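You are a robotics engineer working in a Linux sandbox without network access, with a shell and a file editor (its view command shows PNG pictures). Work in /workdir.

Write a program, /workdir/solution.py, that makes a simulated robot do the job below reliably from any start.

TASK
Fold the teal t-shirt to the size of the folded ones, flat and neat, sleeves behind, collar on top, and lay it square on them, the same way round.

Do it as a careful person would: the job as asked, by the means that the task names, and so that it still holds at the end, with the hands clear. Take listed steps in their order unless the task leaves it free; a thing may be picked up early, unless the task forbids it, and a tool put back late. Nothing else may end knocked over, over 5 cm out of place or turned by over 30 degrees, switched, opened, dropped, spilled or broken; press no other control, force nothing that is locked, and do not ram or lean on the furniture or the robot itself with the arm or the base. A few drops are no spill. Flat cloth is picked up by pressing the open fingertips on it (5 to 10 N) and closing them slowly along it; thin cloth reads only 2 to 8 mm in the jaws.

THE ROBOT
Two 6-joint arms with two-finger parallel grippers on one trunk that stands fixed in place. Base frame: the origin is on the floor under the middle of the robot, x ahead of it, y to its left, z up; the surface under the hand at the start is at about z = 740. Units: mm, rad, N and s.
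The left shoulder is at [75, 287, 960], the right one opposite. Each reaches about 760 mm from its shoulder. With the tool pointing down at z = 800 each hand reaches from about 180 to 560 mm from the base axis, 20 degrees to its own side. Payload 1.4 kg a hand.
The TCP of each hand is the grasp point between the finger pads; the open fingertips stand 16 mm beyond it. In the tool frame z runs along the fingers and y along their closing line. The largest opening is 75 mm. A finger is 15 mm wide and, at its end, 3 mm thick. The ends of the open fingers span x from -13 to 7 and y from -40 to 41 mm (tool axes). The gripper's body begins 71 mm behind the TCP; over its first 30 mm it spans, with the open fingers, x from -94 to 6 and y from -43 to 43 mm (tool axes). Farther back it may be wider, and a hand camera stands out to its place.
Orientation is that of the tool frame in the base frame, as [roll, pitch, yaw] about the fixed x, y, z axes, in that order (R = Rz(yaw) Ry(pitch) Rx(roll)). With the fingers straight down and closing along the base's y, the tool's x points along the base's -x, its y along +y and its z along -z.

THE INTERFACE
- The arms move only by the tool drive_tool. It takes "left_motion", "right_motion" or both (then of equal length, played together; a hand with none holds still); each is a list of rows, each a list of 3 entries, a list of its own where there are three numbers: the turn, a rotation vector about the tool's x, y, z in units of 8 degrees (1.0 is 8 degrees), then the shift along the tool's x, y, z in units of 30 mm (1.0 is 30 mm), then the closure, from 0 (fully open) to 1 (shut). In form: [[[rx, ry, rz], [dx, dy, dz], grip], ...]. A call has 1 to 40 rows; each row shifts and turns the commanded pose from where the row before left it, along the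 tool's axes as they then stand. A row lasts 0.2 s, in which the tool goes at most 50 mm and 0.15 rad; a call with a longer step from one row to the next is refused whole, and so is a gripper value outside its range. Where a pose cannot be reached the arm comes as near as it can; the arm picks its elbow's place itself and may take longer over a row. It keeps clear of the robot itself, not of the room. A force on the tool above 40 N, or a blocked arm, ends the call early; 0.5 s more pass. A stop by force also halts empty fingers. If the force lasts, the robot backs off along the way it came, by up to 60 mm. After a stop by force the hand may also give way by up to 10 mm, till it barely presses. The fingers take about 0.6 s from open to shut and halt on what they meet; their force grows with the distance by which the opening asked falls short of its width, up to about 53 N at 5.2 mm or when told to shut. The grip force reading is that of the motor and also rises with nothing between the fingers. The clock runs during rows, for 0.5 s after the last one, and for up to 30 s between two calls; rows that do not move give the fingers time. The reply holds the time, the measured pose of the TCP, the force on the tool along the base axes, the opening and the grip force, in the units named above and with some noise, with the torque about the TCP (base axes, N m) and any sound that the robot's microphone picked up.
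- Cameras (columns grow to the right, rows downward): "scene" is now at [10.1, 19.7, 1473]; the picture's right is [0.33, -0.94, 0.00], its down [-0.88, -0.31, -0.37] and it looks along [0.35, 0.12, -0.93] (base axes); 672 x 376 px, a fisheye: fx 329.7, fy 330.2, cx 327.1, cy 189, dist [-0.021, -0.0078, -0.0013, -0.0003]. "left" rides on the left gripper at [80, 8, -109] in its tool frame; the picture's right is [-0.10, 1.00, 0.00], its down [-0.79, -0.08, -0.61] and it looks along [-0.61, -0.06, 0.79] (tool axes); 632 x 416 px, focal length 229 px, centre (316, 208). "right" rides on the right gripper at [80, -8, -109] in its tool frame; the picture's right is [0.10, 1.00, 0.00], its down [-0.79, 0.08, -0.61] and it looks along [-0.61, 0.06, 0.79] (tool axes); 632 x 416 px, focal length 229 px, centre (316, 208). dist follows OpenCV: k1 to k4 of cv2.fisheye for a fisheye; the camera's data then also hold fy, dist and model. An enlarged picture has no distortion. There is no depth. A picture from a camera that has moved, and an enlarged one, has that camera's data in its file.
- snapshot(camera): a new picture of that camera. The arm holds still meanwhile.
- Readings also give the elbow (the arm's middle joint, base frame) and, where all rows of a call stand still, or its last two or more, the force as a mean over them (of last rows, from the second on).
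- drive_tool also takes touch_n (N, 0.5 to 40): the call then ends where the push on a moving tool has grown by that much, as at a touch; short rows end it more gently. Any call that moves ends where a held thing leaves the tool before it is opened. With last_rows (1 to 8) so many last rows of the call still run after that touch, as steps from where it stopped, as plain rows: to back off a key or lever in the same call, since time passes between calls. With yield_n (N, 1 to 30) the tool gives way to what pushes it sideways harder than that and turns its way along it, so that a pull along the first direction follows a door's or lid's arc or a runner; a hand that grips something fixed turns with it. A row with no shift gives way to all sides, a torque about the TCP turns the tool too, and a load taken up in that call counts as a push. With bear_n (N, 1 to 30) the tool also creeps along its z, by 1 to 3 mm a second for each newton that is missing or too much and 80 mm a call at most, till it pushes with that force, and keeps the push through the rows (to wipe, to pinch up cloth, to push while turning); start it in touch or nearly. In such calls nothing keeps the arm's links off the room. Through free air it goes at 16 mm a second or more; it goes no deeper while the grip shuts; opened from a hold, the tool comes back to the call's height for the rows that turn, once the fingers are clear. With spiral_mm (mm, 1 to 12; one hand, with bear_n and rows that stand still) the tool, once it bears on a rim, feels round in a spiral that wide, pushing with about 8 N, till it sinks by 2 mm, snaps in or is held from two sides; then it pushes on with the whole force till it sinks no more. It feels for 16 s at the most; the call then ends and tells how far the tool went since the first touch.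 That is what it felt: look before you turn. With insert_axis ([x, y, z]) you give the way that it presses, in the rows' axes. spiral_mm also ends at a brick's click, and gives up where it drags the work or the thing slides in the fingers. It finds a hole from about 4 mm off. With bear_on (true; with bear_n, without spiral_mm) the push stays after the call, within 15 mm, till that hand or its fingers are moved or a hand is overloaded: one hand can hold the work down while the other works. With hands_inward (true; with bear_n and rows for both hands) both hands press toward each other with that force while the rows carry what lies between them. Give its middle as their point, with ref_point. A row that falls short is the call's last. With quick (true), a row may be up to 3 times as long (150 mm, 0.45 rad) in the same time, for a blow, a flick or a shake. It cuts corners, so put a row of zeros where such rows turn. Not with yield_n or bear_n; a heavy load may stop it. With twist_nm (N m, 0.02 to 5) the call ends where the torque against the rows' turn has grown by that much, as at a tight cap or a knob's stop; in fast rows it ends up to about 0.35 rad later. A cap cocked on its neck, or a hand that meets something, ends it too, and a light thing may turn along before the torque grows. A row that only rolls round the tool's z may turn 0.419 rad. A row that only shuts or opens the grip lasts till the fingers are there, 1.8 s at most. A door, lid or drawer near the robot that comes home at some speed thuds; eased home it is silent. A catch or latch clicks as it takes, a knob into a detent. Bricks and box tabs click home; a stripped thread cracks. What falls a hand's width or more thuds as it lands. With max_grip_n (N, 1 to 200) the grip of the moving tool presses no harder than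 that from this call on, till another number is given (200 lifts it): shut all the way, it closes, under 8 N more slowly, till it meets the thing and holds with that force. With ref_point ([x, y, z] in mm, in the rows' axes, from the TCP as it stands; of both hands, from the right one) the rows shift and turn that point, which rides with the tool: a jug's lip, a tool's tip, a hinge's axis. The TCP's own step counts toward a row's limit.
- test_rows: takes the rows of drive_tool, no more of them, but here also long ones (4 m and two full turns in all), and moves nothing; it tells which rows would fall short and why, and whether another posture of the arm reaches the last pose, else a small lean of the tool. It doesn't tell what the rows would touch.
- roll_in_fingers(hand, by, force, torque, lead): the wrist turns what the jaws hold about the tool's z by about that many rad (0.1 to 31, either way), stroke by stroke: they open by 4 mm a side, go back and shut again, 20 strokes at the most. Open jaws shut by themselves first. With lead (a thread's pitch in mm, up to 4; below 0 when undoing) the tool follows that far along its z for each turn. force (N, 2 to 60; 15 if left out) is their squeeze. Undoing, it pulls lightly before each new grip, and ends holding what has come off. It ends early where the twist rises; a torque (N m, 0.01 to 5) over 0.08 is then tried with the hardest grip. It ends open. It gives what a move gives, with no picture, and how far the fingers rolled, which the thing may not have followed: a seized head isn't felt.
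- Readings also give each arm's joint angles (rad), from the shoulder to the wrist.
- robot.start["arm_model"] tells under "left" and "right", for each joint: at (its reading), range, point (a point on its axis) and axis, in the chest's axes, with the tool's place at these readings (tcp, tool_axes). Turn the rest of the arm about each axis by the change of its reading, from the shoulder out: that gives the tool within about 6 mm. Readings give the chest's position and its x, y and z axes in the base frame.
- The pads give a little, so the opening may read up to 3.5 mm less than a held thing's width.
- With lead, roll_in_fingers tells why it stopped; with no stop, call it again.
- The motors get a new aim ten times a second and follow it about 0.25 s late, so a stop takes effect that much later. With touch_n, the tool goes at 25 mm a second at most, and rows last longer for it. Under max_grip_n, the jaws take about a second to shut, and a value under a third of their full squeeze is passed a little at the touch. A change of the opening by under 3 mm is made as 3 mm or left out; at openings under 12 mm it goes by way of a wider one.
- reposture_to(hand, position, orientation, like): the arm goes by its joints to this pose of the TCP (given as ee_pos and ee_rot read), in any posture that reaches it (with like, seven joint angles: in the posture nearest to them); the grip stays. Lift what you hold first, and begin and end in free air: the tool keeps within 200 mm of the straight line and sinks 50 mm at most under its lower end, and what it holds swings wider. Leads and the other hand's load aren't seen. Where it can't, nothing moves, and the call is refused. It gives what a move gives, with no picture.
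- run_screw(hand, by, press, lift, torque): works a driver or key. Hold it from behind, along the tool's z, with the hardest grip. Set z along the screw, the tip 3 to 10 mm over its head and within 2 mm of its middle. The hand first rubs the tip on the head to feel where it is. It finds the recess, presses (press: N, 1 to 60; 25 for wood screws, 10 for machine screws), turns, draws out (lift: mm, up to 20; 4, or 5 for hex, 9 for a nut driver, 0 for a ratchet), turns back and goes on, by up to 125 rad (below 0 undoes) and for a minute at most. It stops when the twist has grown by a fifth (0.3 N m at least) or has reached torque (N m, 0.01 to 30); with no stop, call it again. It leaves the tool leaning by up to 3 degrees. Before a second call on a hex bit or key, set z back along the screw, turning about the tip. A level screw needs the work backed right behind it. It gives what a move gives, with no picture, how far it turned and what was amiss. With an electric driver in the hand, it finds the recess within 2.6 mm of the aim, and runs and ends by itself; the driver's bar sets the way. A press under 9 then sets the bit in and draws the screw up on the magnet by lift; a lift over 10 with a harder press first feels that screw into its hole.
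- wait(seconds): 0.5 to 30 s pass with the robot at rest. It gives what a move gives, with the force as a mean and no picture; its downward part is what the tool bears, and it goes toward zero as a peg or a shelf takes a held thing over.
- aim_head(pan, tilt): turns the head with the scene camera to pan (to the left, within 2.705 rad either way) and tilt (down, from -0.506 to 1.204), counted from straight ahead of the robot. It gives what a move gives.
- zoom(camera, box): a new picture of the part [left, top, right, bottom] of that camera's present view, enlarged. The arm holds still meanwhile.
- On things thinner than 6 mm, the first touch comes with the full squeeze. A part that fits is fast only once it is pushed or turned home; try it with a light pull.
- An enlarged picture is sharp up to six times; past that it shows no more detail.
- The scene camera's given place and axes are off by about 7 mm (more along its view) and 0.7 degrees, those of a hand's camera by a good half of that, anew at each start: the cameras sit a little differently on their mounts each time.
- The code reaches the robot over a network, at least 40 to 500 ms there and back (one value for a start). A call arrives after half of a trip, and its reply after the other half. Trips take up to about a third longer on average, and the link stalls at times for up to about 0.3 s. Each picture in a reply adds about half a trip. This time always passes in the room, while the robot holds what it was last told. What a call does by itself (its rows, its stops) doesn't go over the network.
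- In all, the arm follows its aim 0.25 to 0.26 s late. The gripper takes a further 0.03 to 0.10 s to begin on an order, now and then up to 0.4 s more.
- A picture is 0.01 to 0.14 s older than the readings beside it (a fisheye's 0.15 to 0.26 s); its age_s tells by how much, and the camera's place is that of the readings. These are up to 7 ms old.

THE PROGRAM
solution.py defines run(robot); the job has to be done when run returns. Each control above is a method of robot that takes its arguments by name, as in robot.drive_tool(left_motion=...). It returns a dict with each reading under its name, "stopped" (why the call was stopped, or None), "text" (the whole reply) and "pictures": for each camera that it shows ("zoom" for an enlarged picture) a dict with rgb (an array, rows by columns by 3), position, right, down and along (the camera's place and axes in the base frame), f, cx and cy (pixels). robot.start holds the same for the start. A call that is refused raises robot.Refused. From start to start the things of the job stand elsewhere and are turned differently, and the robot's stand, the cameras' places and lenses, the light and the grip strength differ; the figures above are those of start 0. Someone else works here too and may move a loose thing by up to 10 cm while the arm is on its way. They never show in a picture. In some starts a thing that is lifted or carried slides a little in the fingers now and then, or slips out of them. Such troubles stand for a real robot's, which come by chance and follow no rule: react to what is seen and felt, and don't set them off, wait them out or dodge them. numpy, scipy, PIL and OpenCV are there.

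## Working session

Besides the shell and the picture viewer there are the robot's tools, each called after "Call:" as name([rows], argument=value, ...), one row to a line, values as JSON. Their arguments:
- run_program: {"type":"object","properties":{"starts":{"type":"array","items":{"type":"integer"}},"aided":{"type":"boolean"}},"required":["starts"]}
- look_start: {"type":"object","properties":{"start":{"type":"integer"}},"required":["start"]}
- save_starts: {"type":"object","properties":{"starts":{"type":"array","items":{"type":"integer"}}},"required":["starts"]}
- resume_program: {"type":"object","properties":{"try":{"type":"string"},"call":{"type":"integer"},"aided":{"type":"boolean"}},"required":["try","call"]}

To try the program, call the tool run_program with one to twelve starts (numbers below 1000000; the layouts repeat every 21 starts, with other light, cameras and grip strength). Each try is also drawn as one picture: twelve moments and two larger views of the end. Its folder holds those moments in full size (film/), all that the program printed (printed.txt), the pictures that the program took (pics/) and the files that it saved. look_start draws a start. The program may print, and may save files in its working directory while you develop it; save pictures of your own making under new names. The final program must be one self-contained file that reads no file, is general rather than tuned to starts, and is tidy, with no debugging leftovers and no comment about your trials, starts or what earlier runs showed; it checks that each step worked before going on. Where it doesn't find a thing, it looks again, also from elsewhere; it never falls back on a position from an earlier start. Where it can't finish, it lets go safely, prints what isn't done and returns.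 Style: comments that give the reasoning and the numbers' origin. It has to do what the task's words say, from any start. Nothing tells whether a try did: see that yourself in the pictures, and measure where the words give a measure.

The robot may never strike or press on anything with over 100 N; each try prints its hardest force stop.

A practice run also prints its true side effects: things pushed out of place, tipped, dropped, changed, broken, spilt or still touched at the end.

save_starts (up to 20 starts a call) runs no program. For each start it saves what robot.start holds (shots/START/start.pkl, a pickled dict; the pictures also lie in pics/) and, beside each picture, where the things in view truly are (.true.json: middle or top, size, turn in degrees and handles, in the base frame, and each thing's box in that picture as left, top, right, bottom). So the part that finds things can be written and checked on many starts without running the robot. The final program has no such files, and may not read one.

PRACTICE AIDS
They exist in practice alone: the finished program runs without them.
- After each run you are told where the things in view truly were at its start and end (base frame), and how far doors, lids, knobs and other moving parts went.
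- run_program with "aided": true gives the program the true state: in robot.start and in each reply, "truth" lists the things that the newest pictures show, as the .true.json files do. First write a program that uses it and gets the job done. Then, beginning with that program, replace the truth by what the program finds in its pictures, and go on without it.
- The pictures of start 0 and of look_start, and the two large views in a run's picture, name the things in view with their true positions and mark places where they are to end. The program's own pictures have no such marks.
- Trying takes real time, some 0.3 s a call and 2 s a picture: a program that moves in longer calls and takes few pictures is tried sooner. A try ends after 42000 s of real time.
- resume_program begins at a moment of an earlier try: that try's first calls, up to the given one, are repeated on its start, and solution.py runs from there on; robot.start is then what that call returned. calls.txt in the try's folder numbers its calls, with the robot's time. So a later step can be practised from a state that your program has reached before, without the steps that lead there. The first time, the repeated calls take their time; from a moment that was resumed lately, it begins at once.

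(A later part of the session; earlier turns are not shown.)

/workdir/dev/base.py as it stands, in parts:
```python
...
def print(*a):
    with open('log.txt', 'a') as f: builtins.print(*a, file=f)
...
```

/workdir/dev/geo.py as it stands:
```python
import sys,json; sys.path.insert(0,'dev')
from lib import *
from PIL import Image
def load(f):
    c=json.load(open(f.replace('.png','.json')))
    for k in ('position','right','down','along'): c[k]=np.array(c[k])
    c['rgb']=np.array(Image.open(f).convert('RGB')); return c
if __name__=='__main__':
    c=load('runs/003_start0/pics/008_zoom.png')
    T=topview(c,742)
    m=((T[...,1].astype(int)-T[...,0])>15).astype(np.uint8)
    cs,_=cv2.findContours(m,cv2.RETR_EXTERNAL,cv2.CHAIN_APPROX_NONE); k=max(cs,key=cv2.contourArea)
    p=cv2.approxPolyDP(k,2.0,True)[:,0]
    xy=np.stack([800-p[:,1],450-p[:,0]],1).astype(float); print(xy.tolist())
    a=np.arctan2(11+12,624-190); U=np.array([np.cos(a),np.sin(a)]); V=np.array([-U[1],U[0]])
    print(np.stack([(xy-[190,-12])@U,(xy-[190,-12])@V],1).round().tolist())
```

```bash
cd /workdir; cat dev/tops.py; cat dev/sheet.py; cat runs/017_start4/log.txt | cut -c1-260
```

```text
import sys,glob,os,json; sys.path.insert(0,'dev')
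from geo import load,project
import numpy as np, cv2
# usage: tops.py run cols scale which [x0 x1 y0 y1]; which: index list into each start's zoom pictures
run,cols,sc=sys.argv[1],int(sys.argv[2]),float(sys.argv[3]); which=eval(sys.argv[4])
x0,x1,y0,y1=[float(v) for v in sys.argv[5:9]] if len(sys.argv)>5 else (190,730,-300,300)
ims=[]
for d in sorted(glob.glob(f'runs/{run}*'),key=lambda d:(d[5:8],int(''.join(c for c in d.split('start')[1].split('_')[0] if c.isdigit())))):
    fs=sorted(glob.glob(d+'/pics/*zoom.png'))
    for w in (which if which else range(len(fs))):
        if not -len(fs)<=w<len(fs): continue
        c=load(fs[w]); X,Y=np.meshgrid(np.arange(x1,x0,-1/sc),np.arange(y1,y0,-1/sc),indexing='ij')
        uv=project(c,np.stack([X,Y,X*0+750],-1)).astype(np.float32)
        im=cv2.remap(c['rgb'],uv[...,0],uv[...,1],cv2.INTER_LINEAR); im=(255*(im/255.)**.75).astype(np.uint8)
        cv2.putText(im,d[5:].replace('start','')+'/'+os.path.basename(fs[w])[:3],(3,14),0,.45,(255,0,0),1); ims.append(im)
while len(ims)%cols: ims.append(ims[0]*0)
S=np.vstack([np.hstack(ims[i:i+cols]) for i in range(0,len(ims),cols)]); cv2.imwrite('pics/sheet.png',S[...,::-1]); print(S.shape)
import sys,glob,os
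from PIL import Image, ImageDraw
# usage: sheet.py w cols glob...
w,cols=int(sys.argv[1]),int(sys.argv[2])
files=[f for g in sys.argv[3:] for f in sorted(glob.glob('runs/'+g+'.png')) if '/000_' not in f]
ims=[Image.open(f).convert('RGB') for f in files]
ims=[i.resize((w,int(i.height*w/i.width)),Image.LANCZOS) for i in ims]
rows=[ims[i:i+cols] for i in range(0,len(ims),cols)]
W=Image.new('RGB',(w*min(cols,len(ims)),sum(max(i.height for i in r) for r in rows))); y=0;k=0
D=ImageDraw.Draw(W)
for r in rows:
    for j,i in enumerate(r):
        W.paste(i,(j*w,y)); D.text((j*w+3,y+3),'/'.join(files[k].split('/')[1::2])[:-4],fill=(255,255,0)); k+=1
    y+=max(i.height for i in r)
W.save('pics/sheet.png'); print(len(files),W.size)
  frame [282.2  95.5   0. ] 6.9 tip [ 343.8 -259.3] top 460.0
   reg d[14.1  5.9  7.9] r[-1.5 -2.6  0.4] miss 0.15 n148 sd[4.1 0.8 3.4][0.5 0.9 0.7]
   reg d[ 1.3 -3.   4.9] r[-1.1 -3.3 -1.4] miss 0.18 n261 sd[0.9 0.8 3.1][0.4 0.5 0.3]
   landed right [13.6  4.4  4. ] [ 7.1 31.4  0.4] [ 7.3 30.4  0.2]
   landed left [-2.2  1.1  3.2] [ 6.5 -0.2  0.3] [ 6.9 -0.   0. ]
[11 t=30] PINCH | r 668,-95,747 a6,33,3 e0,0,0 r0,0,0 F-5,-0,9 w3.8 | l 343,-54,748 a7,-1,0 e0,0,0 r0,0,0 F-1,3,10 w2.1
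  lean 35 -10
[14 t=33] drag | l 279,-97,761 a4,-9,-35 e5,-1,-12 r0,-2,0 F-1,1,-2 w1.9 | r 592,-158,760 a3,15,2 e-16,-10,-14 r-3,4,-1 F6,2,-1 w3.4
[16 t=39] fold | l 274,-14,776 a3,-10,-35 e4,-1,-12 r1,-1,1 F0,-2,-1 w1.9 | r 582,63,768 a2,30,15 e-14,-11,-26 r-4,4,-0 F0,0,-1 w3.4
 u 5.0 467.0 -89:176 -93:170 -99:164 -101:225 -103:208
  frame [234.  51.   0.] 0.0 tip [346.  258.1] top 455.0
  crease {'right': np.float64(91.0), 'left': np.float64(98.0)}
   reg d[-1.3 -2.   7.9] r[-1.3 -2.7 -1.4] miss 0.19 n255 sd[1.  1.2 2.9][0.7 0.3 0.3]
   reg d[10.8  7.5  8.4] r[-1.5 -3.2  0.7] miss 0.24 n158 sd[4.3 0.5 3.2][0.4 1.3 0.6]
   landed left [2.  0.1 5.7] [-0.   1.1 -0. ] [ 0. -0.  0.]
   landed right [4.7 2.  3.5] [ 1.  34.7  1. ] [ 1.3 33.9  0.6]
[30 t=65] PINCH | l 278,-40,752 a-0,1,0 e0,0,0 r0,0,0 F1,4,8 w2.2 | r 629,-24,749 a0,36,2 e0,0,0 r0,0,0 F-8,-1,9 w2.9
  lean 35 -10
[33 t=71] drag | l 260,-257,803 a0,-10,-35 e1,-2,-3 r-1,-1,0 F-2,5,1 w2.1 | r 607,-240,804 a-0,19,1 e-13,-7,-8 r-2,3,-1 F-1,1,-2 w2.7
[35 t=76] fold | l 262,17,792 a0,-9,-35 e2,0,-8 r0,-1,1 F0,0,-0 w2.1 | r 608,-1,787 a-1,30,13 e-14,-12,-19 r-3,3,-0 F-2,-1,-0 w2.7
 u 1.0 462.0 -91:95 -92:85 -91:77 -88:98 -86:68
  strip [219.6 -31.3   0. ] -0.5269301405962589 457.9990246950931 183.00953129967246 {'left': np.float64(81.25023444302539), 'right': np.float64(-87.78860139150399)}
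   reg d[ 9.5 10.8 15.3] r[ 1.6 -4.2 -0.6] miss 1.21 n298 sd[2.  1.3 1.7][0.5 0.3 0.4]
   reg d[29.1  0.1 12.8] r[-6.  -2.   2.3] miss 0.68 n216 sd[5.  1.6 2.4][0.6 0.7 0.6]
   landed left [  0.  -11.7  -3.8] [-91.3  28.7   0.7] [-90.5  28.    0. ]
   landed right [ 1.9  5.9 10.9] [89.2 29.3  0.1] [89.5 28.  -0. ]
[49 t=106] PINCH | l 439,7,742 a-92,30,2 e0,0,0 r0,0,0 F-2,3,10 w4.5 | r 440,-87,757 a90,31,-1 e0,0,0 r0,0,0 F-1,-2,11 w4.0
```

```bash
cd /workdir; python3 dev/tops.py 017 4 0.8 '[1,2]' 150 730 -300 320; cp pics/sheet.png pics/a.png; python3 dev/sheet.py 500 3 '017_start17/film/*'
```

```text
(1392, 1984, 3)
12 (1500, 1248)
```

View /workdir/pics/a.png

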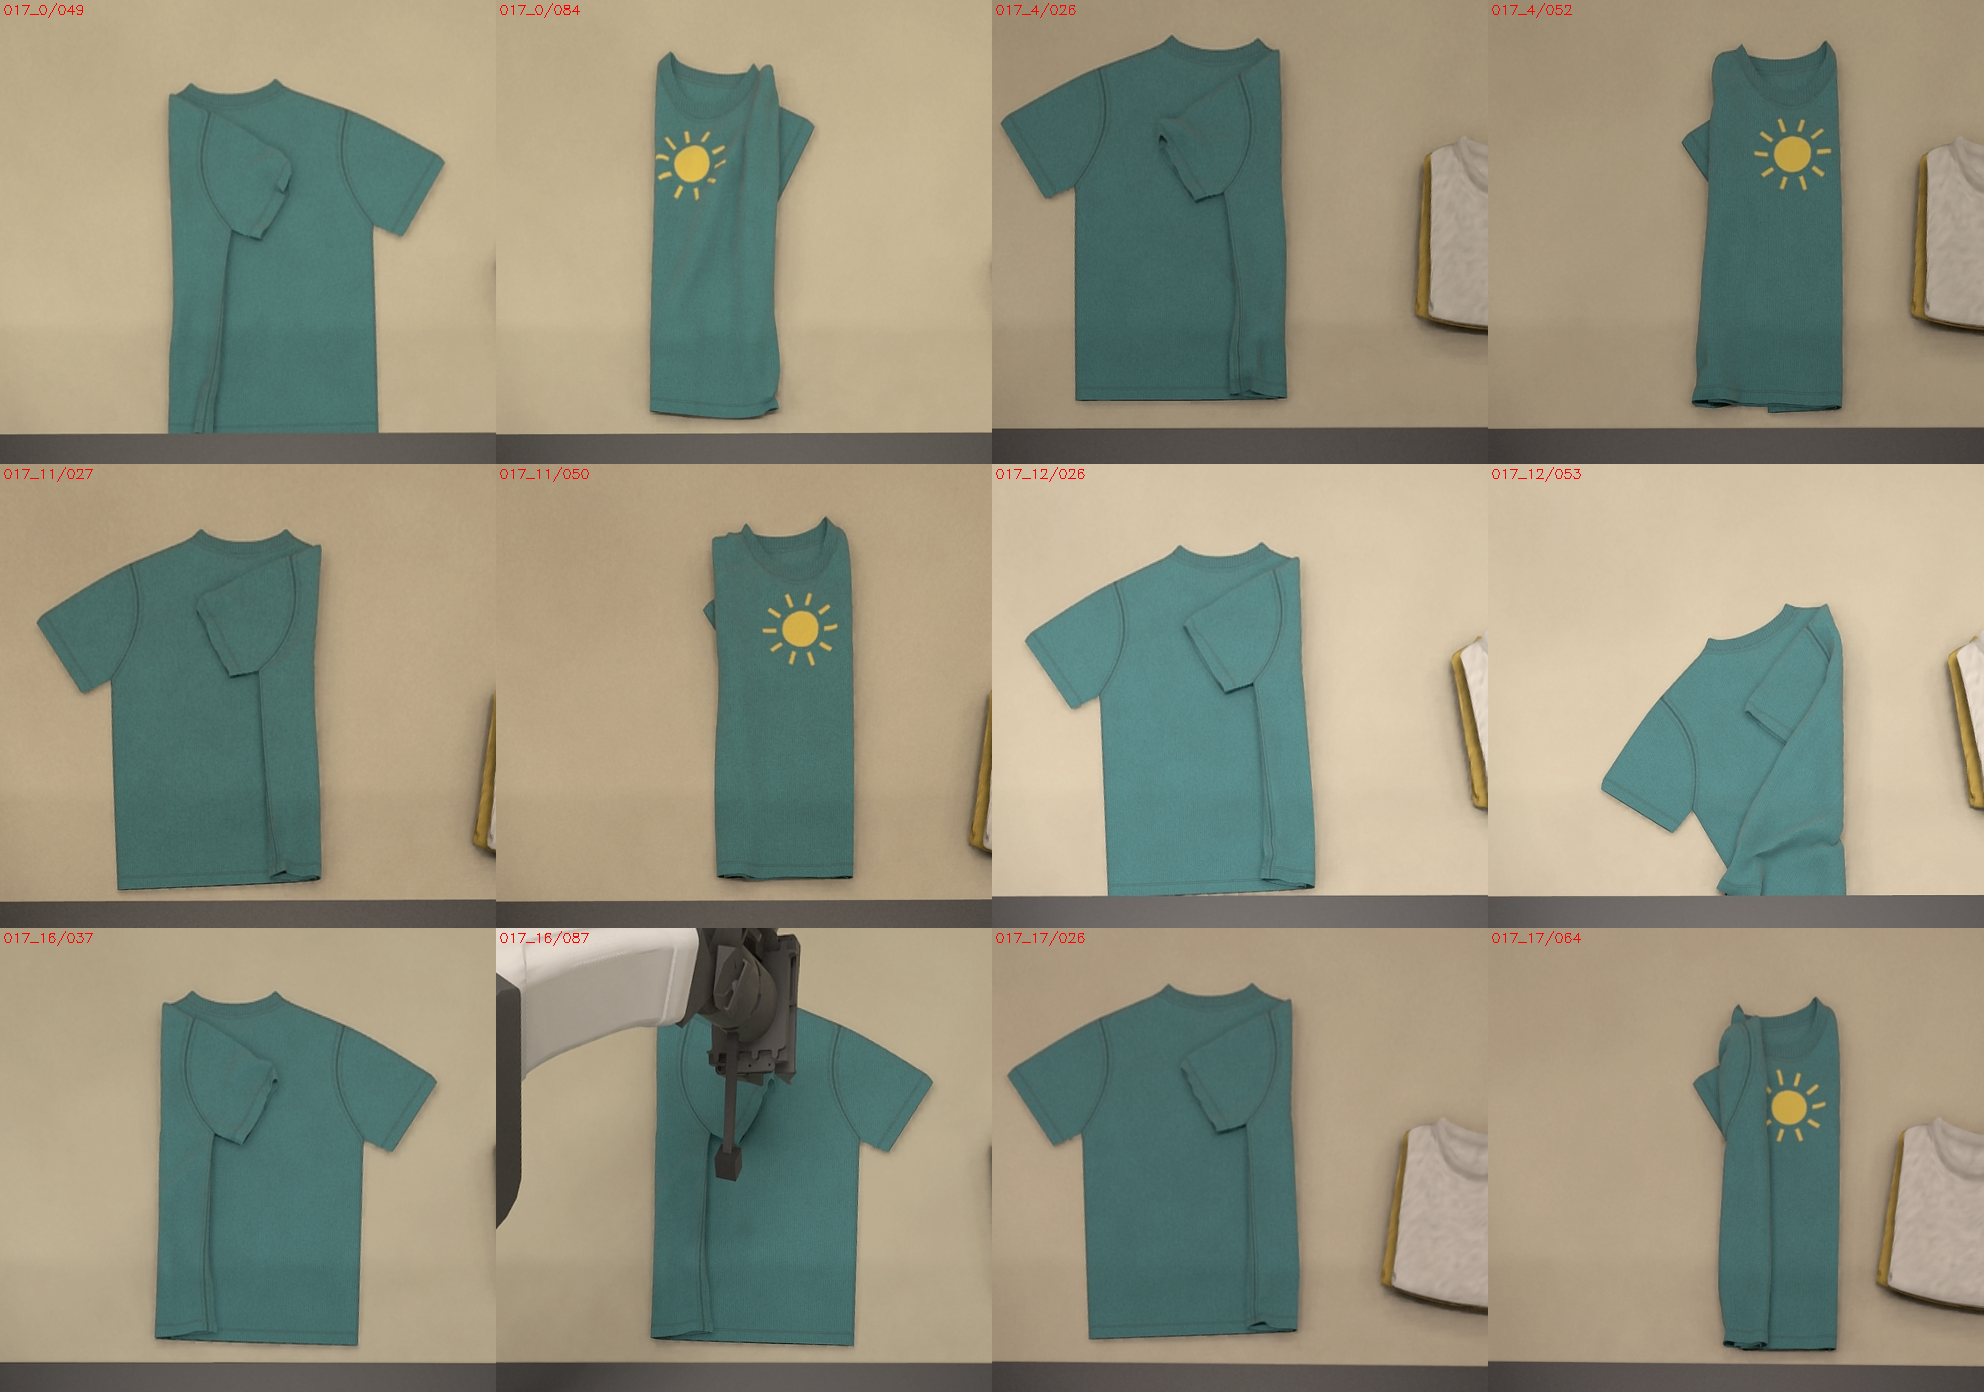

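View /workdir/pics/sheet.png

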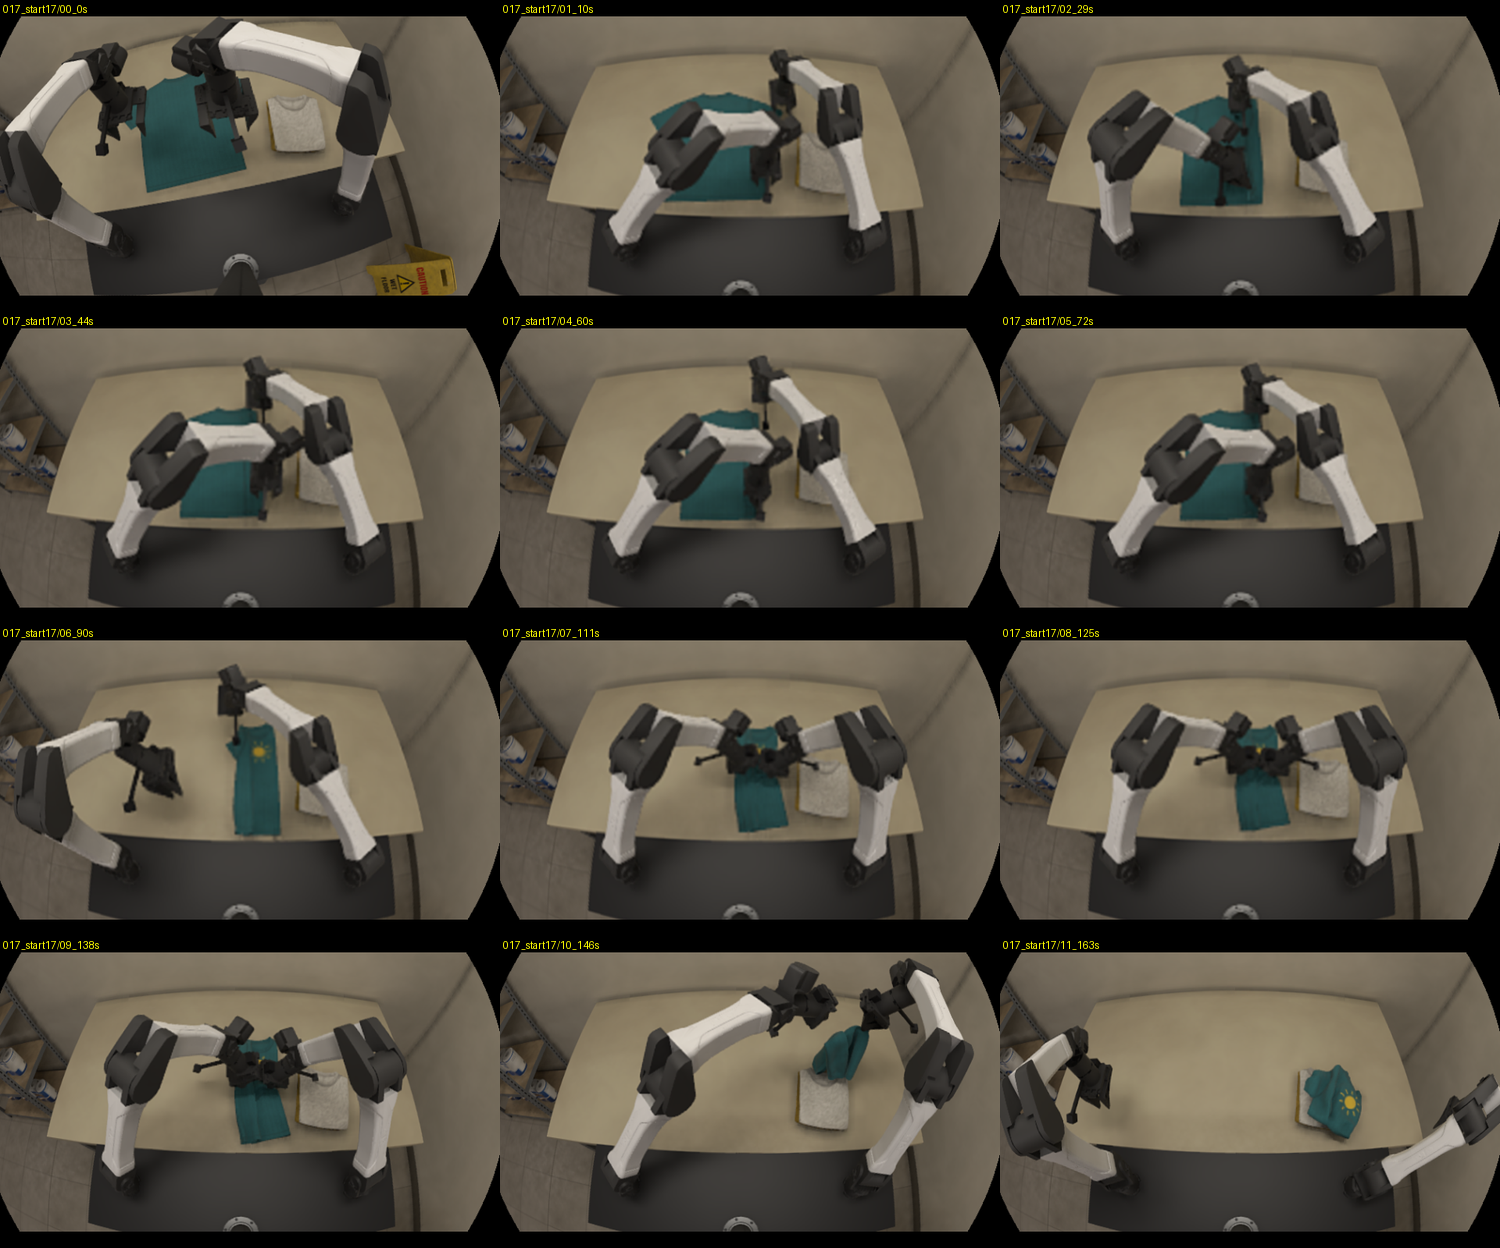

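```bash
cd /workdir; cat dev/kin.py | head -80; cat dev/coll.py | head -60; cat shots/0/pics/*scene*.true.json 2>/dev/null | head -c 1500; ls shots/0 shots/0/pics
```

```text
import numpy as np, pickle
from scipy.spatial.transform import Rotation as Rot
d=pickle.load(open('/workdir/shots/0/start.pkl','rb'))
M=d['arm_model']
def fk(h,q,allpts=False):
    m=M[h]; R=np.eye(3); t=np.zeros(3); pts=[]
    for i in range(7):
        a=np.array(m['axis'][i]); p=np.array(m['point'][i])
        pts.append(R@p+t+[0,0,960])
        if not a.any(): continue
        Ri=Rot.from_rotvec(a/np.linalg.norm(a)*(q[i]-m['at'][i])).as_matrix()
        t=R@(p-Ri@p)+t; R=R@Ri
    P=R@np.array(m['tcp'])+t+[0,0,960]; Q=R@np.array(m['tool_axes']).T
    return (P,Q,pts) if allpts else (P,Q)
if __name__=='__main__':
    np.set_printoptions(precision=2,suppress=True)
    for h in ['left','right']:
        for q in ([0,0,0,np.pi/2,np.pi/2,np.pi/2,0],[0,np.pi/2,0,0,0,np.pi/2,0],[0,0,0,0,0,np.pi/2,0]):
            P,Q,pts=fk(h,q,True); print(h,q); print(P); print(Q); print(np.array(pts))
import sys,pickle; sys.path.insert(0,'dev')
from lib import *
from scipy.optimize import minimize
def balls(h,P,R):
    (az,q1,q3,q4,side,roll),m=ik(h,P,R); er=np.array([np.cos(az),np.sin(az),0]); ez=np.array([0,0,1.])
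    d=lambda a:np.sin(a)*er+np.cos(a)*ez
    S=BASE[h]+20*er; E=S+264*d(q1); E2=E+60*d(q1+q3-np.pi/2); W=E2+245*d(q1+q3); p=q1+q3+q4; Y=W+74*d(p)
    t=lambda *v:P+R@np.array(v,float)
    seg=lambda A,B,n:np.array([A+(B-A)*k for k in np.linspace(0,1,n)])
    return [seg(S,E,8),seg(E2,W,8),seg(W,Y,3),seg(Y,Y+65*d(p-np.pi/2),3),seg(Y,t(-44,0,-110),3),
            np.array([t(x,y,-88) for x in (-75,-44,-12) for y in (-25,25)]),np.array([t(80,8 if h=='left' else -8,-115)]),np.array([t(-3,y,z) for y in (-36,36) for z in (8,-20,-50)])]
if __name__=='__main__':
    np.set_printoptions(precision=1)
    cmd,out=pickle.load(open('runs/007_start0/coll.pkl','rb'))
    D=[];y=[]
    for p,r in out[200:]:
        if r.startswith('every'): lab=0
        elif 'other arm' in r and ('no clear' in r or 'another' in r): lab=1
        else: continue
        Dm=np.full((8,8),1e9)
        for t in (1,.9,.8,.7):
            A,B=[balls(h,cmd[h][0]+(p[h][0]-cmd[h][0])*t,slerp(cmd[h][1],p[h][1],t)) for h in H]
            Dm=np.minimum(Dm,[[np.linalg.norm(a[:,None]-b[None],axis=-1).min() for b in B] for a in A])
        D.append(Dm); y.append(lab)
    D=np.array(D);y=np.array(y); print(len(y),y.mean())
    r0=np.array([45,40,45,40,40,25,22,10.])
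    cl=lambda r:(D-r[:,None]-r[None]).min((1,2))
    f=lambda r:np.logaddexp(0,(2*y-1)*cl(r)/4).sum()+((r-r0)**2).sum()/200
    r=minimize(f,r0,method='Powell').x; c=cl(r); print(r,((c<0)!=y).mean(),np.sort(c[y==1])[-8:],np.sort(c[y==0])[:8])
    D=[];y=[]
    for p,rr in out[:200]:
        lab=0 if rr.startswith('every') else 1
        if lab and 'no clear' not in rr: continue
        A=balls('right',*p['right'])
        D.append([np.hypot(np.maximum(a[:,0]-167,0),np.maximum(a[:,2]-852,0)+np.maximum(822-a[:,2],0)).min() for a in A]); y.append(lab)
    D=np.array(D);y=np.array(y); c=(D-r).min(1); print(y.mean(),((c<0)!=y).mean(),np.sort(c[y==1])[-8:],np.sort(c[y==0])[:8])
    for k in np.argsort(-c*y)[:6]: print(D[k]-r)
{"time_s": 0.0, "things": [{"name": "teal t-shirt", "centre": [421.0, 0.0, 742.0], "corners": [[181.0, 154.0, 742.0], [199.0, -178.0, 742.0], [549.0, -246.0, 743.0], [523.0, 258.0, 743.0]], "top_z": 748.0, "own_corners": [[199.0, -178.0, 742.0], [181.0, 154.0, 742.0], [523.0, 258.0, 743.0], [549.0, -246.0, 743.0]], "lies_open": 1.0, "neck": [624.0, 11.0, 742.0], "box": [301, 83, 486, 261]}, {"name": "folded white t-shirt", "centre": [336.0, -409.0, 771.0], "size": [189.0, 229.0, 21.0], "yaw": -73.0, "tilt": 0, "foot_top_z": [761.0, 782.0], "box": [496, 189, 566, 278]}, {"name": "folded yellow t-shirt", "centre": [346.0, -398.0, 750.0], "size": [189.0, 229.0, 21.0], "yaw": -75.0, "tilt": 0, "foot_top_z": [738.0, 762.0], "box": [493, 189, 535, 272]}]}shots/0:
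pics
start.pkl

shots/0/pics:
000_left.json
000_left.png
000_left.true.json
000_right.json
000_right.png
000_right.true.json
000_scene.json
000_scene.png
000_scene.true.json
```

```bash
cd /workdir; cat > dev/lay.py <<'E'
import json,numpy as np
L={}
for s in range(20):
    T={t['name']:t for t in json.load(open(f'/workdir/shots/{s}/pics/000_scene.true.json'))['things']}
    c=np.array(T['teal t-shirt']['own_corners'])[:,:2]; o=(c[0]+c[1])/2; d=(c[2]+c[3])/2-o
    w=T['folded white t-shirt']; L[s]=(o,np.degrees(np.arctan2(d[1],d[0])),np.array(w['centre'][:2]),(w['yaw']+45)%90-45)
if __name__=='__main__':
  for s,(o,a,p,b) in L.items():
    u=np.array([np.cos(np.radians(b)),np.sin(np.radians(b))]); v=np.array([-u[1],u[0]])
    FL=p+114*u+72*v; NL=p-100*u+72*v; NR=p-100*u-72*v; FR=p+114*u-72*v
    print(s,o.round(),round(a,1),'pile',p,b,'rFL',round(np.linalg.norm(FL-[60,300])),'rFR',round(np.linalg.norm(FR-[60,-300])),'NL',NL.round(),round(np.linalg.norm(NL-[60,300])),'NR',NR.round(),'leftedge',round(max((p+114*u+95*v)[1],(p-114*u+95*v)[1])))
E
python3 dev/lay.py
```

```text
0 [190. -12.] 3.0 pile [ 336. -409.] 17.0 rFL 708 rFR 431 NL [ 219. -369.] 688 NR [ 261. -507.] leftedge -285
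1 [190.  38.] 3.0 pile [ 289. -291.] -3.0 rFL 629 rFR 346 NL [ 193. -214.] 531 NR [ 185. -358.] leftedge -190
2 [190. -12.] 3.0 pile [ 340. -376.] -18.0 rFL 763 rFR 408 NL [ 267. -277.] 613 NR [ 223. -414.] leftedge -250
3 [216. -22.] 2.9 pile [ 410. -454.] 14.0 rFL 792 rFR 517 NL [ 296. -408.] 746 NR [ 330. -548.] leftedge -334
4 [272.  90.] 6.8 pile [ 415. -307.] -3.0 rFL 718 rFR 473 NL [ 319. -230.] 590 NR [ 311. -374.] leftedge -206
5 [190. -62.] 3.0 pile [ 306. -453.] 15.0 rFL 736 rFR 422 NL [ 191. -409.] 721 NR [ 228. -548.] leftedge -332
6 [190. -12.] 3.0 pile [ 353. -408.] -15.0 rFL 790 rFR 437 NL [ 275. -313.] 649 NR [ 238. -452.] leftedge -287
7 [296. 120.] 3.1 pile [ 458. -290.] -13.0 rFL 757 rFR 500 NL [ 377. -197.] 590 NR [ 344. -338.] leftedge -172
8 [290.  38.] 3.1 pile [ 478. -333.] 18.0 rFL 731 rFR 553 NL [ 361. -295.] 667 NR [ 405. -432.] leftedge -207
9 [290.  38.] 3.1 pile [ 481. -329.] -13.0 rFL 801 rFR 531 NL [ 400. -236.] 635 NR [ 367. -377.] leftedge -211
10 [276.  94.] 8.0 pile [ 467. -352.] 2.0 rFL 775 rFR 537 NL [ 365. -284.] 658 NR [ 370. -427.] leftedge -253
11 [220.  52.] -0.8 pile [ 337. -369.] -8.0 rFL 732 rFR 411 NL [ 248. -284.] 613 NR [ 228. -426.] leftedge -259
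12 [190.  38.] 3.0 pile [ 409. -367.] 9.0 rFL 733 rFR 488 NL [ 299. -312.] 657 NR [ 321. -454.] leftedge -255
13 [190.  88.] 3.0 pile [ 276. -231.] 2.0 rFL 561 rFR 332 NL [ 174. -163.] 476 NR [ 179. -306.] leftedge -132
14 [180.  50.] 0.8 pile [ 304. -371.] -12.0 rFL 726 rFR 378 NL [ 221. -280.] 602 NR [ 191. -421.] leftedge -254
15 [234. -61.] 2.5 pile [ 362. -482.] 13.0 rFL 793 rFR 485 NL [ 248. -434.] 758 NR [ 281. -575.] leftedge -364
16 [240. -12.] 3.0 pile [ 381. -400.] 5.0 rFL 752 rFR 470 NL [ 275. -337.] 672 NR [ 288. -480.] leftedge -295
17 [240.  88.] 3.0 pile [ 372. -275.] -9.0 rFL 680 rFR 418 NL [ 284. -188.] 537 NR [ 262. -330.] leftedge -163
18 [190. -12.] 3.0 pile [ 287. -370.] -4.0 rFL 698 rFR 368 NL [ 192. -291.] 606 NR [ 182. -435.] leftedge -267
19 [186. -69.] 4.6 pile [ 324. -491.] 11.0 rFL 787 rFR 458 NL [ 212. -439.] 755 NR [ 240. -581.] leftedge -376
```

```bash
cd /workdir; grep -v "hardest\|stops so far" runs/017_start17/log.txt | cut -c1-200 | sed -n 12,90p; python3 dev/sheet.py 632 3 '017_start4/pics/05*t' '017_start11/pics/05*t' '017_start17/pics/06*t'
```

```text
  crease {'right': np.float64(100.80873628995651), 'left': np.float64(97.69265260837311)}
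   reg d[-3.1  2.  -1. ] r[-2.  -1.9 -4.2] miss 0.20 n255 sd[0.9 1.1 3. ][0.6 0.4 0.3]
   reg d[-13.1   3.2   2.5] r[-1.5 -0.3 -2.1] miss 0.20 n144 sd[4.4 0.7 3.1][0.5 1.5 0.8]
[26 t=45] near | l 272,-57,755 a2,1,-1 e3,-3,-5 r-1,-1,-0 F-2,3,1 w40.1 | r 604,-55,760 a3,31,-1 e-10,-9,-0 r-1,2,-1 F-6,-3,1 w39.8
    ! right hand out of reach, approached as far as the arm can: row 2 (row 2: the arm would meet the other arm; short by 12.0 mm and 0.017 rad)
    ! the left forearm leant on something, up to 4 N
[28 t=47] settle | l 270,-54,753 a2,-0,0 e4,-2,-2 r-0,-1,1 F-1,1,1 w40.1
    ! the left forearm leant on something, up to 4 N
[29 t=49] bear | l 266,-52,744 a3,-2,0 e1,0,-11 r-0,1,1 F6,-1,26 w39.8 | r 636,-46,763 a2,36,1 e22,1,3 r1,-3,-1 F-10,-6,5 w39.8
    ! the left forearm leant on something, up to 27 N
   landed left [-2.8  2.4 -2.3] [ 2.6 -1.6  0.2] [ 1.8 -0.   0. ]
   landed right [21.8  0.6 17. ] [ 1.8 36.2  1.2] [ 2.8 33.5  0.4]
[30 t=54] pinch | l 258,-37,746 a3,-4,3 e-8,15,2 r3,3,0 F3,-1,7 w3.7 | r 648,-51,771 a1,37,2 e12,-5,8 r0,-1,-1 F0,-2,2 w0.0
    ! the left forearm leant on something, up to 39 N
    ! stopped in row 12 (right hand): the arm was blocked (forearm on the other arm); the commanded pose is now the measured one
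[31 t=60] pinch | l 255,-36,747 a4,-6,3 e-3,1,1 r-0,2,1 F3,3,10 w3.7 | r 658,-56,773 a-0,39,2 e11,-5,2 r0,-1,-1 F-2,-4,5 w0.0
    ! right hand out of reach, approached as far as the arm can: row 3 (row 3: the arm is stretched; short by 0.0 mm and 0.0 rad)
    ! the right forearm leant on something, up to 31 N
[32 t=66] pinch | l 255,-36,747 a4,-6,3 e-0,-0,0 r-0,0,0 F2,3,10 w3.7 | r 659,-58,769 a-0,38,2 e0,-2,-4 r-0,0,-0 F-1,-4,5 w0.0
    ! right hand out of reach, approached as far as the arm can: row 3 (row 3: the arm is stretched; short by 0.0 mm and 0.0 rad)
    ! the right forearm leant on something, up to 32 N
[32 t=66] PINCH | l 255,-36,747 a4,-6,3 e0,0,0 r0,0,0 F2,3,10 w3.7 | r 659,-58,769 a-0,38,2 e0,0,0 r0,0,0 F-1,-4,5 w0.0
[33 t=68] again | r 655,-59,747 a0,37,2 e-4,-2,-29 r-0,1,-0 F1,-2,1 w40.1
    ! right hand out of reach, approached as far as the arm can: row 3 (row 3: the arm is stretched; short by 14.0 mm and 0.0 rad)
    ! the left forearm leant on something, up to 29 N
[34 t=68] over | r 608,-35,791 a4,34,3 e-6,6,-5 r-1,1,1 F5,3,-1 w40.1
    ! the right forearm leant on something, up to 23 N
   reg d[-4.3  8.1  1.2] r[-2.2 -0.3 -2.1] miss 0.18 n157 sd[3.7 0.6 2.9][0.6 1.3 0.8]
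[36 t=70] near | r 604,-33,761 a4,30,0 e-10,9,1 r-0,1,2 F0,-0,2 w40.1
[37 t=71] settle | r 613,-41,759 a3,31,0 e-10,9,-1 r-0,1,2 F-6,-4,0 w40.1
[38 t=72] bear | r 626,-38,754 a2,33,1 e2,12,-6 r0,-0,2 F-7,-3,2 w40.1
    ! right hand out of reach, approached as far as the arm can: row 4 (row 4: the arm would meet the robot's body; short by 0.0 mm and 0.0 rad)
    ! the right forearm leant on something, up to 5 N
   landed right [12.1  3.5  8.1] [ 2.4 32.7  0.9] [ 2.7 31.3  0.4]
[39 t=74] pinch | r 624,-39,750 a2,32,1 e-2,-1,-4 r-0,0,-0 F-6,-4,1 w37.1
    ! right hand out of reach, approached as far as the arm can: row 1 (row 1: the arm would meet the robot's body; short by 0.0 mm and 0.0 rad)
    ! the right forearm leant on something, up to 7 N
[40 t=74] pinch | r 628,-37,756 a2,33,1 e4,2,5 r0,-0,0 F-1,-1,2 w34.0
    ! right hand out of reach, approached as far as the arm can: row 1 (row 1: the arm would meet the robot's body; short by 0.0 mm and 0.0 rad)
    ! the left forearm leant on something, up to 8 N
[41 t=75] pinch | r 624,-39,751 a2,32,1 e-3,-2,-4 r-0,1,-0 F2,0,-1 w30.9
    ! right hand out of reach, approached as far as the arm can: row 1 (row 1: the arm would meet the robot's body; short by 0.0 mm and 0.0 rad)
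    ! the left forearm leant on something, up to 9 N
[41 t=75] PINCH | r 624,-39,751 a2,32,1 e0,0,0 r0,0,0 F2,0,-1 w30.9
  lean 35 -10
[43 t=80] drag | l 244,-240,808 a-2,-7,-36 e-1,-5,4 r-1,-3,-2 F-2,3,1 w3.4 | r 609,-251,798 a-1,20,0 e-1,-1,-6 r-0,0,-1 F6,1,-1 w3.4
    ! the left forearm leant on something, up to 9 N
[44 t=80] settle | l 247,-235,803 a1,-9,-34 e2,-4,3 r0,-4,-1 F-0,0,1 w3.4
[44 t=80] drag | l 247,-235,803 a1,-9,-34 e2,-4,3 r0,-4,-1 F-0,0,1 w3.4 | r 609,-251,800 a-1,20,0 e-2,-1,-4 r-0,0,-1 F-2,-1,-2 w3.4
[45 t=85] fold | l 248,-1,798 a-0,-8,-33 e3,-0,4 r2,-2,-1 F0,0,1 w3.4 | r 607,10,790 a-1,32,12 e-4,-4,-4 r-1,1,-0 F-5,-2,1 w3.4
[46 t=86] settle | l 246,-0,793 a-0,-9,-35 e6,-0,2 r2,-3,-1 F1,-0,1 w3.4 | r 611,13,793 a-1,33,13 e-3,-4,-5 r-1,1,-0 F-5,-2,-0 w3.4
[46 t=86] fold | l 246,-0,793 a-0,-9,-35 e6,-0,2 r2,-3,-1 F1,-0,1 w3.4 | r 611,13,793 a-1,33,13 e-3,-4,-5 r-1,1,-0 F-5,-2,-0 w3.4
[49 t=89] away | l 247,57,829 a-0,-7,-34 e6,-3,-1 r1,-3,-0 F-1,0,-1 w30.6 | r 615,77,832 a-1,40,18 e1,0,-7 r0,0,-0 F1,0,-2 w30.3
[50 t=90] back | l 271,174,891 a1,-7,-34 e10,-6,0 r1,-3,0 F0,-1,-1 w30.6
[51 t=95] park | l 286,391,893 a-0,2,-1 e6,-9,8 r-1,-2,-0 F-2,-2,-1 w30.6 | r 199,-642,885 a-51,2,-0 e-1,-2,-0 r-1,-1,-1 F-1,4,-1 w30.3
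 u -11.0 426.0 -85:56 -87:61 -88:55 -88:92 -84:45
  strip [205.9 -46.5   0. ] 1.3264279400651224 433.9965686550219 140.07480884603808 {'left': np.float64(67.6691037683711), 'right': np.float64(-76.70898215785897)}
[53 t=100] over | l 423,1,808 a-90,27,3 e3,-4,11 r1,-2,0 F-3,2,0 w40.5 | r 424,-98,798 a90,27,-0 e1,-2,1 r-1,-0,-2 F-3,-2,-0 w40.5
   reg d[  5.8 -12.4  -2.7] r[-0.4 -3.1 -3.7] miss 0.37 n264 sd[1.8 1.2 2.2][0.7 0.3 0.4]
   reg d[14.4  0.   0.1] r[-5.8  2.3  0.6] miss 0.90 n162 sd[7.  3.3 3.6][0.9 0.9 1.5]
[56 t=101] near | l 426,1,773 a-92,27,3 e6,-3,12 r1,-3,-1 F-0,0,2 w40.5 | r 418,-101,759 a91,26,1 e-5,-4,-2 r-2,1,-0 F2,0,0 w40.5
[57 t=102] settle | l 423,3,771 a-89,28,1 e10,-5,10 r1,-4,-2 F0,-0,0 w40.5 | r 425,-94,760 a91,28,-1 e-1,-2,-1 r-1,0,-1 F-1,-0,1 w40.5
[58 t=103] settle | l 420,4,770 a-89,28,0 e9,-5,9 r1,-4,-1 F-0,-0,-1 w40.5 | r 425,-94,760 a92,29,-1 e2,0,-1 r-0,-0,-1 F-2,-0,0 w40.5
[59 t=104] bear | l 416,-4,753 a-88,28,-1 e5,-13,-8 r1,-3,-1 F-2,2,0 w40.5 | r 423,-84,751 a92,30,-0 e-0,10,-10 r0,0,-0 F-2,-2,11 w40.5
   landed left [-4.1 -7.9  6.2] [-87.9  27.9  -1. ] [-88.7  28.   -0. ]
   landed right [ 1.3 12.1  3.6] [91.6 29.5 -0. ] [91.3 28.  -0. ]
[60 t=111] pinch | l 417,-11,748 a-87,29,-2 e1,-7,-5 r-1,0,0 F-3,8,6 w0.0 | r 424,-86,750 a92,29,-0 e1,-1,-1 r-0,-0,-0 F-2,-5,9 w3.4
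[60 t=111] PINCH | l 417,-11,748 a-87,29,-2 e0,0,0 r0,0,0 F-3,8,6 w0.0 | r 424,-86,750 a92,29,-0 e0,0,0 r0,0,0 F-2,-5,9 w3.4
[61 t=112] again | l 418,-12,770 a-88,29,-1 e1,-1,-7 r0,-1,0 F1,-0,-1 w40.1
[62 t=113] over | l 418,-4,791 a-88,28,0 e-2,-3,-6 r0,-0,0 F0,-0,-2 w40.1
   reg d[ 3.6 -8.   0.6] r[ 0.8 -2.3 -5.8] miss 1.35 n308 sd[2.7 1.  1.1][0.7 0.4 0.4]
[64 t=115] near | l 416,-1,760 a-88,27,-1 e-4,-0,-1 r1,1,0 F-1,0,1 w40.1
[65 t=116] settle | l 421,-1,758 a-89,28,1 e-3,-1,-3 r1,0,1 F1,-1,0 w40.1
[66 t=117] bear | l 420,-7,746 a-89,28,-0 e-4,-7,-15 r1,1,-0 F-2,10,9 w40.1
   landed left [ 0.5 -6.6 -1.4] [-89.4  28.4  -0.1] [-88.7  28.   -0. ]
[67 t=125] pinch | l 420,-7,739 a-89,28,0 e-1,0,-7 r1,-0,0 F-2,7,10 w0.0
[67 t=125] PINCH | l 420,-7,739 a-89,28,0 e0,0,0 r0,0,0 F-2,7,10 w0.0
[68 t=126] again | l 426,-9,772 a-90,28,2 e6,-2,-5 r-0,-2,0 F0,-1,-2 w40.1
[69 t=127] over | l 428,-10,791 a-90,29,2 e8,-4,-6 r-1,-2,-0 F-0,-1,-1 w40.1
6 (1896, 832)
```

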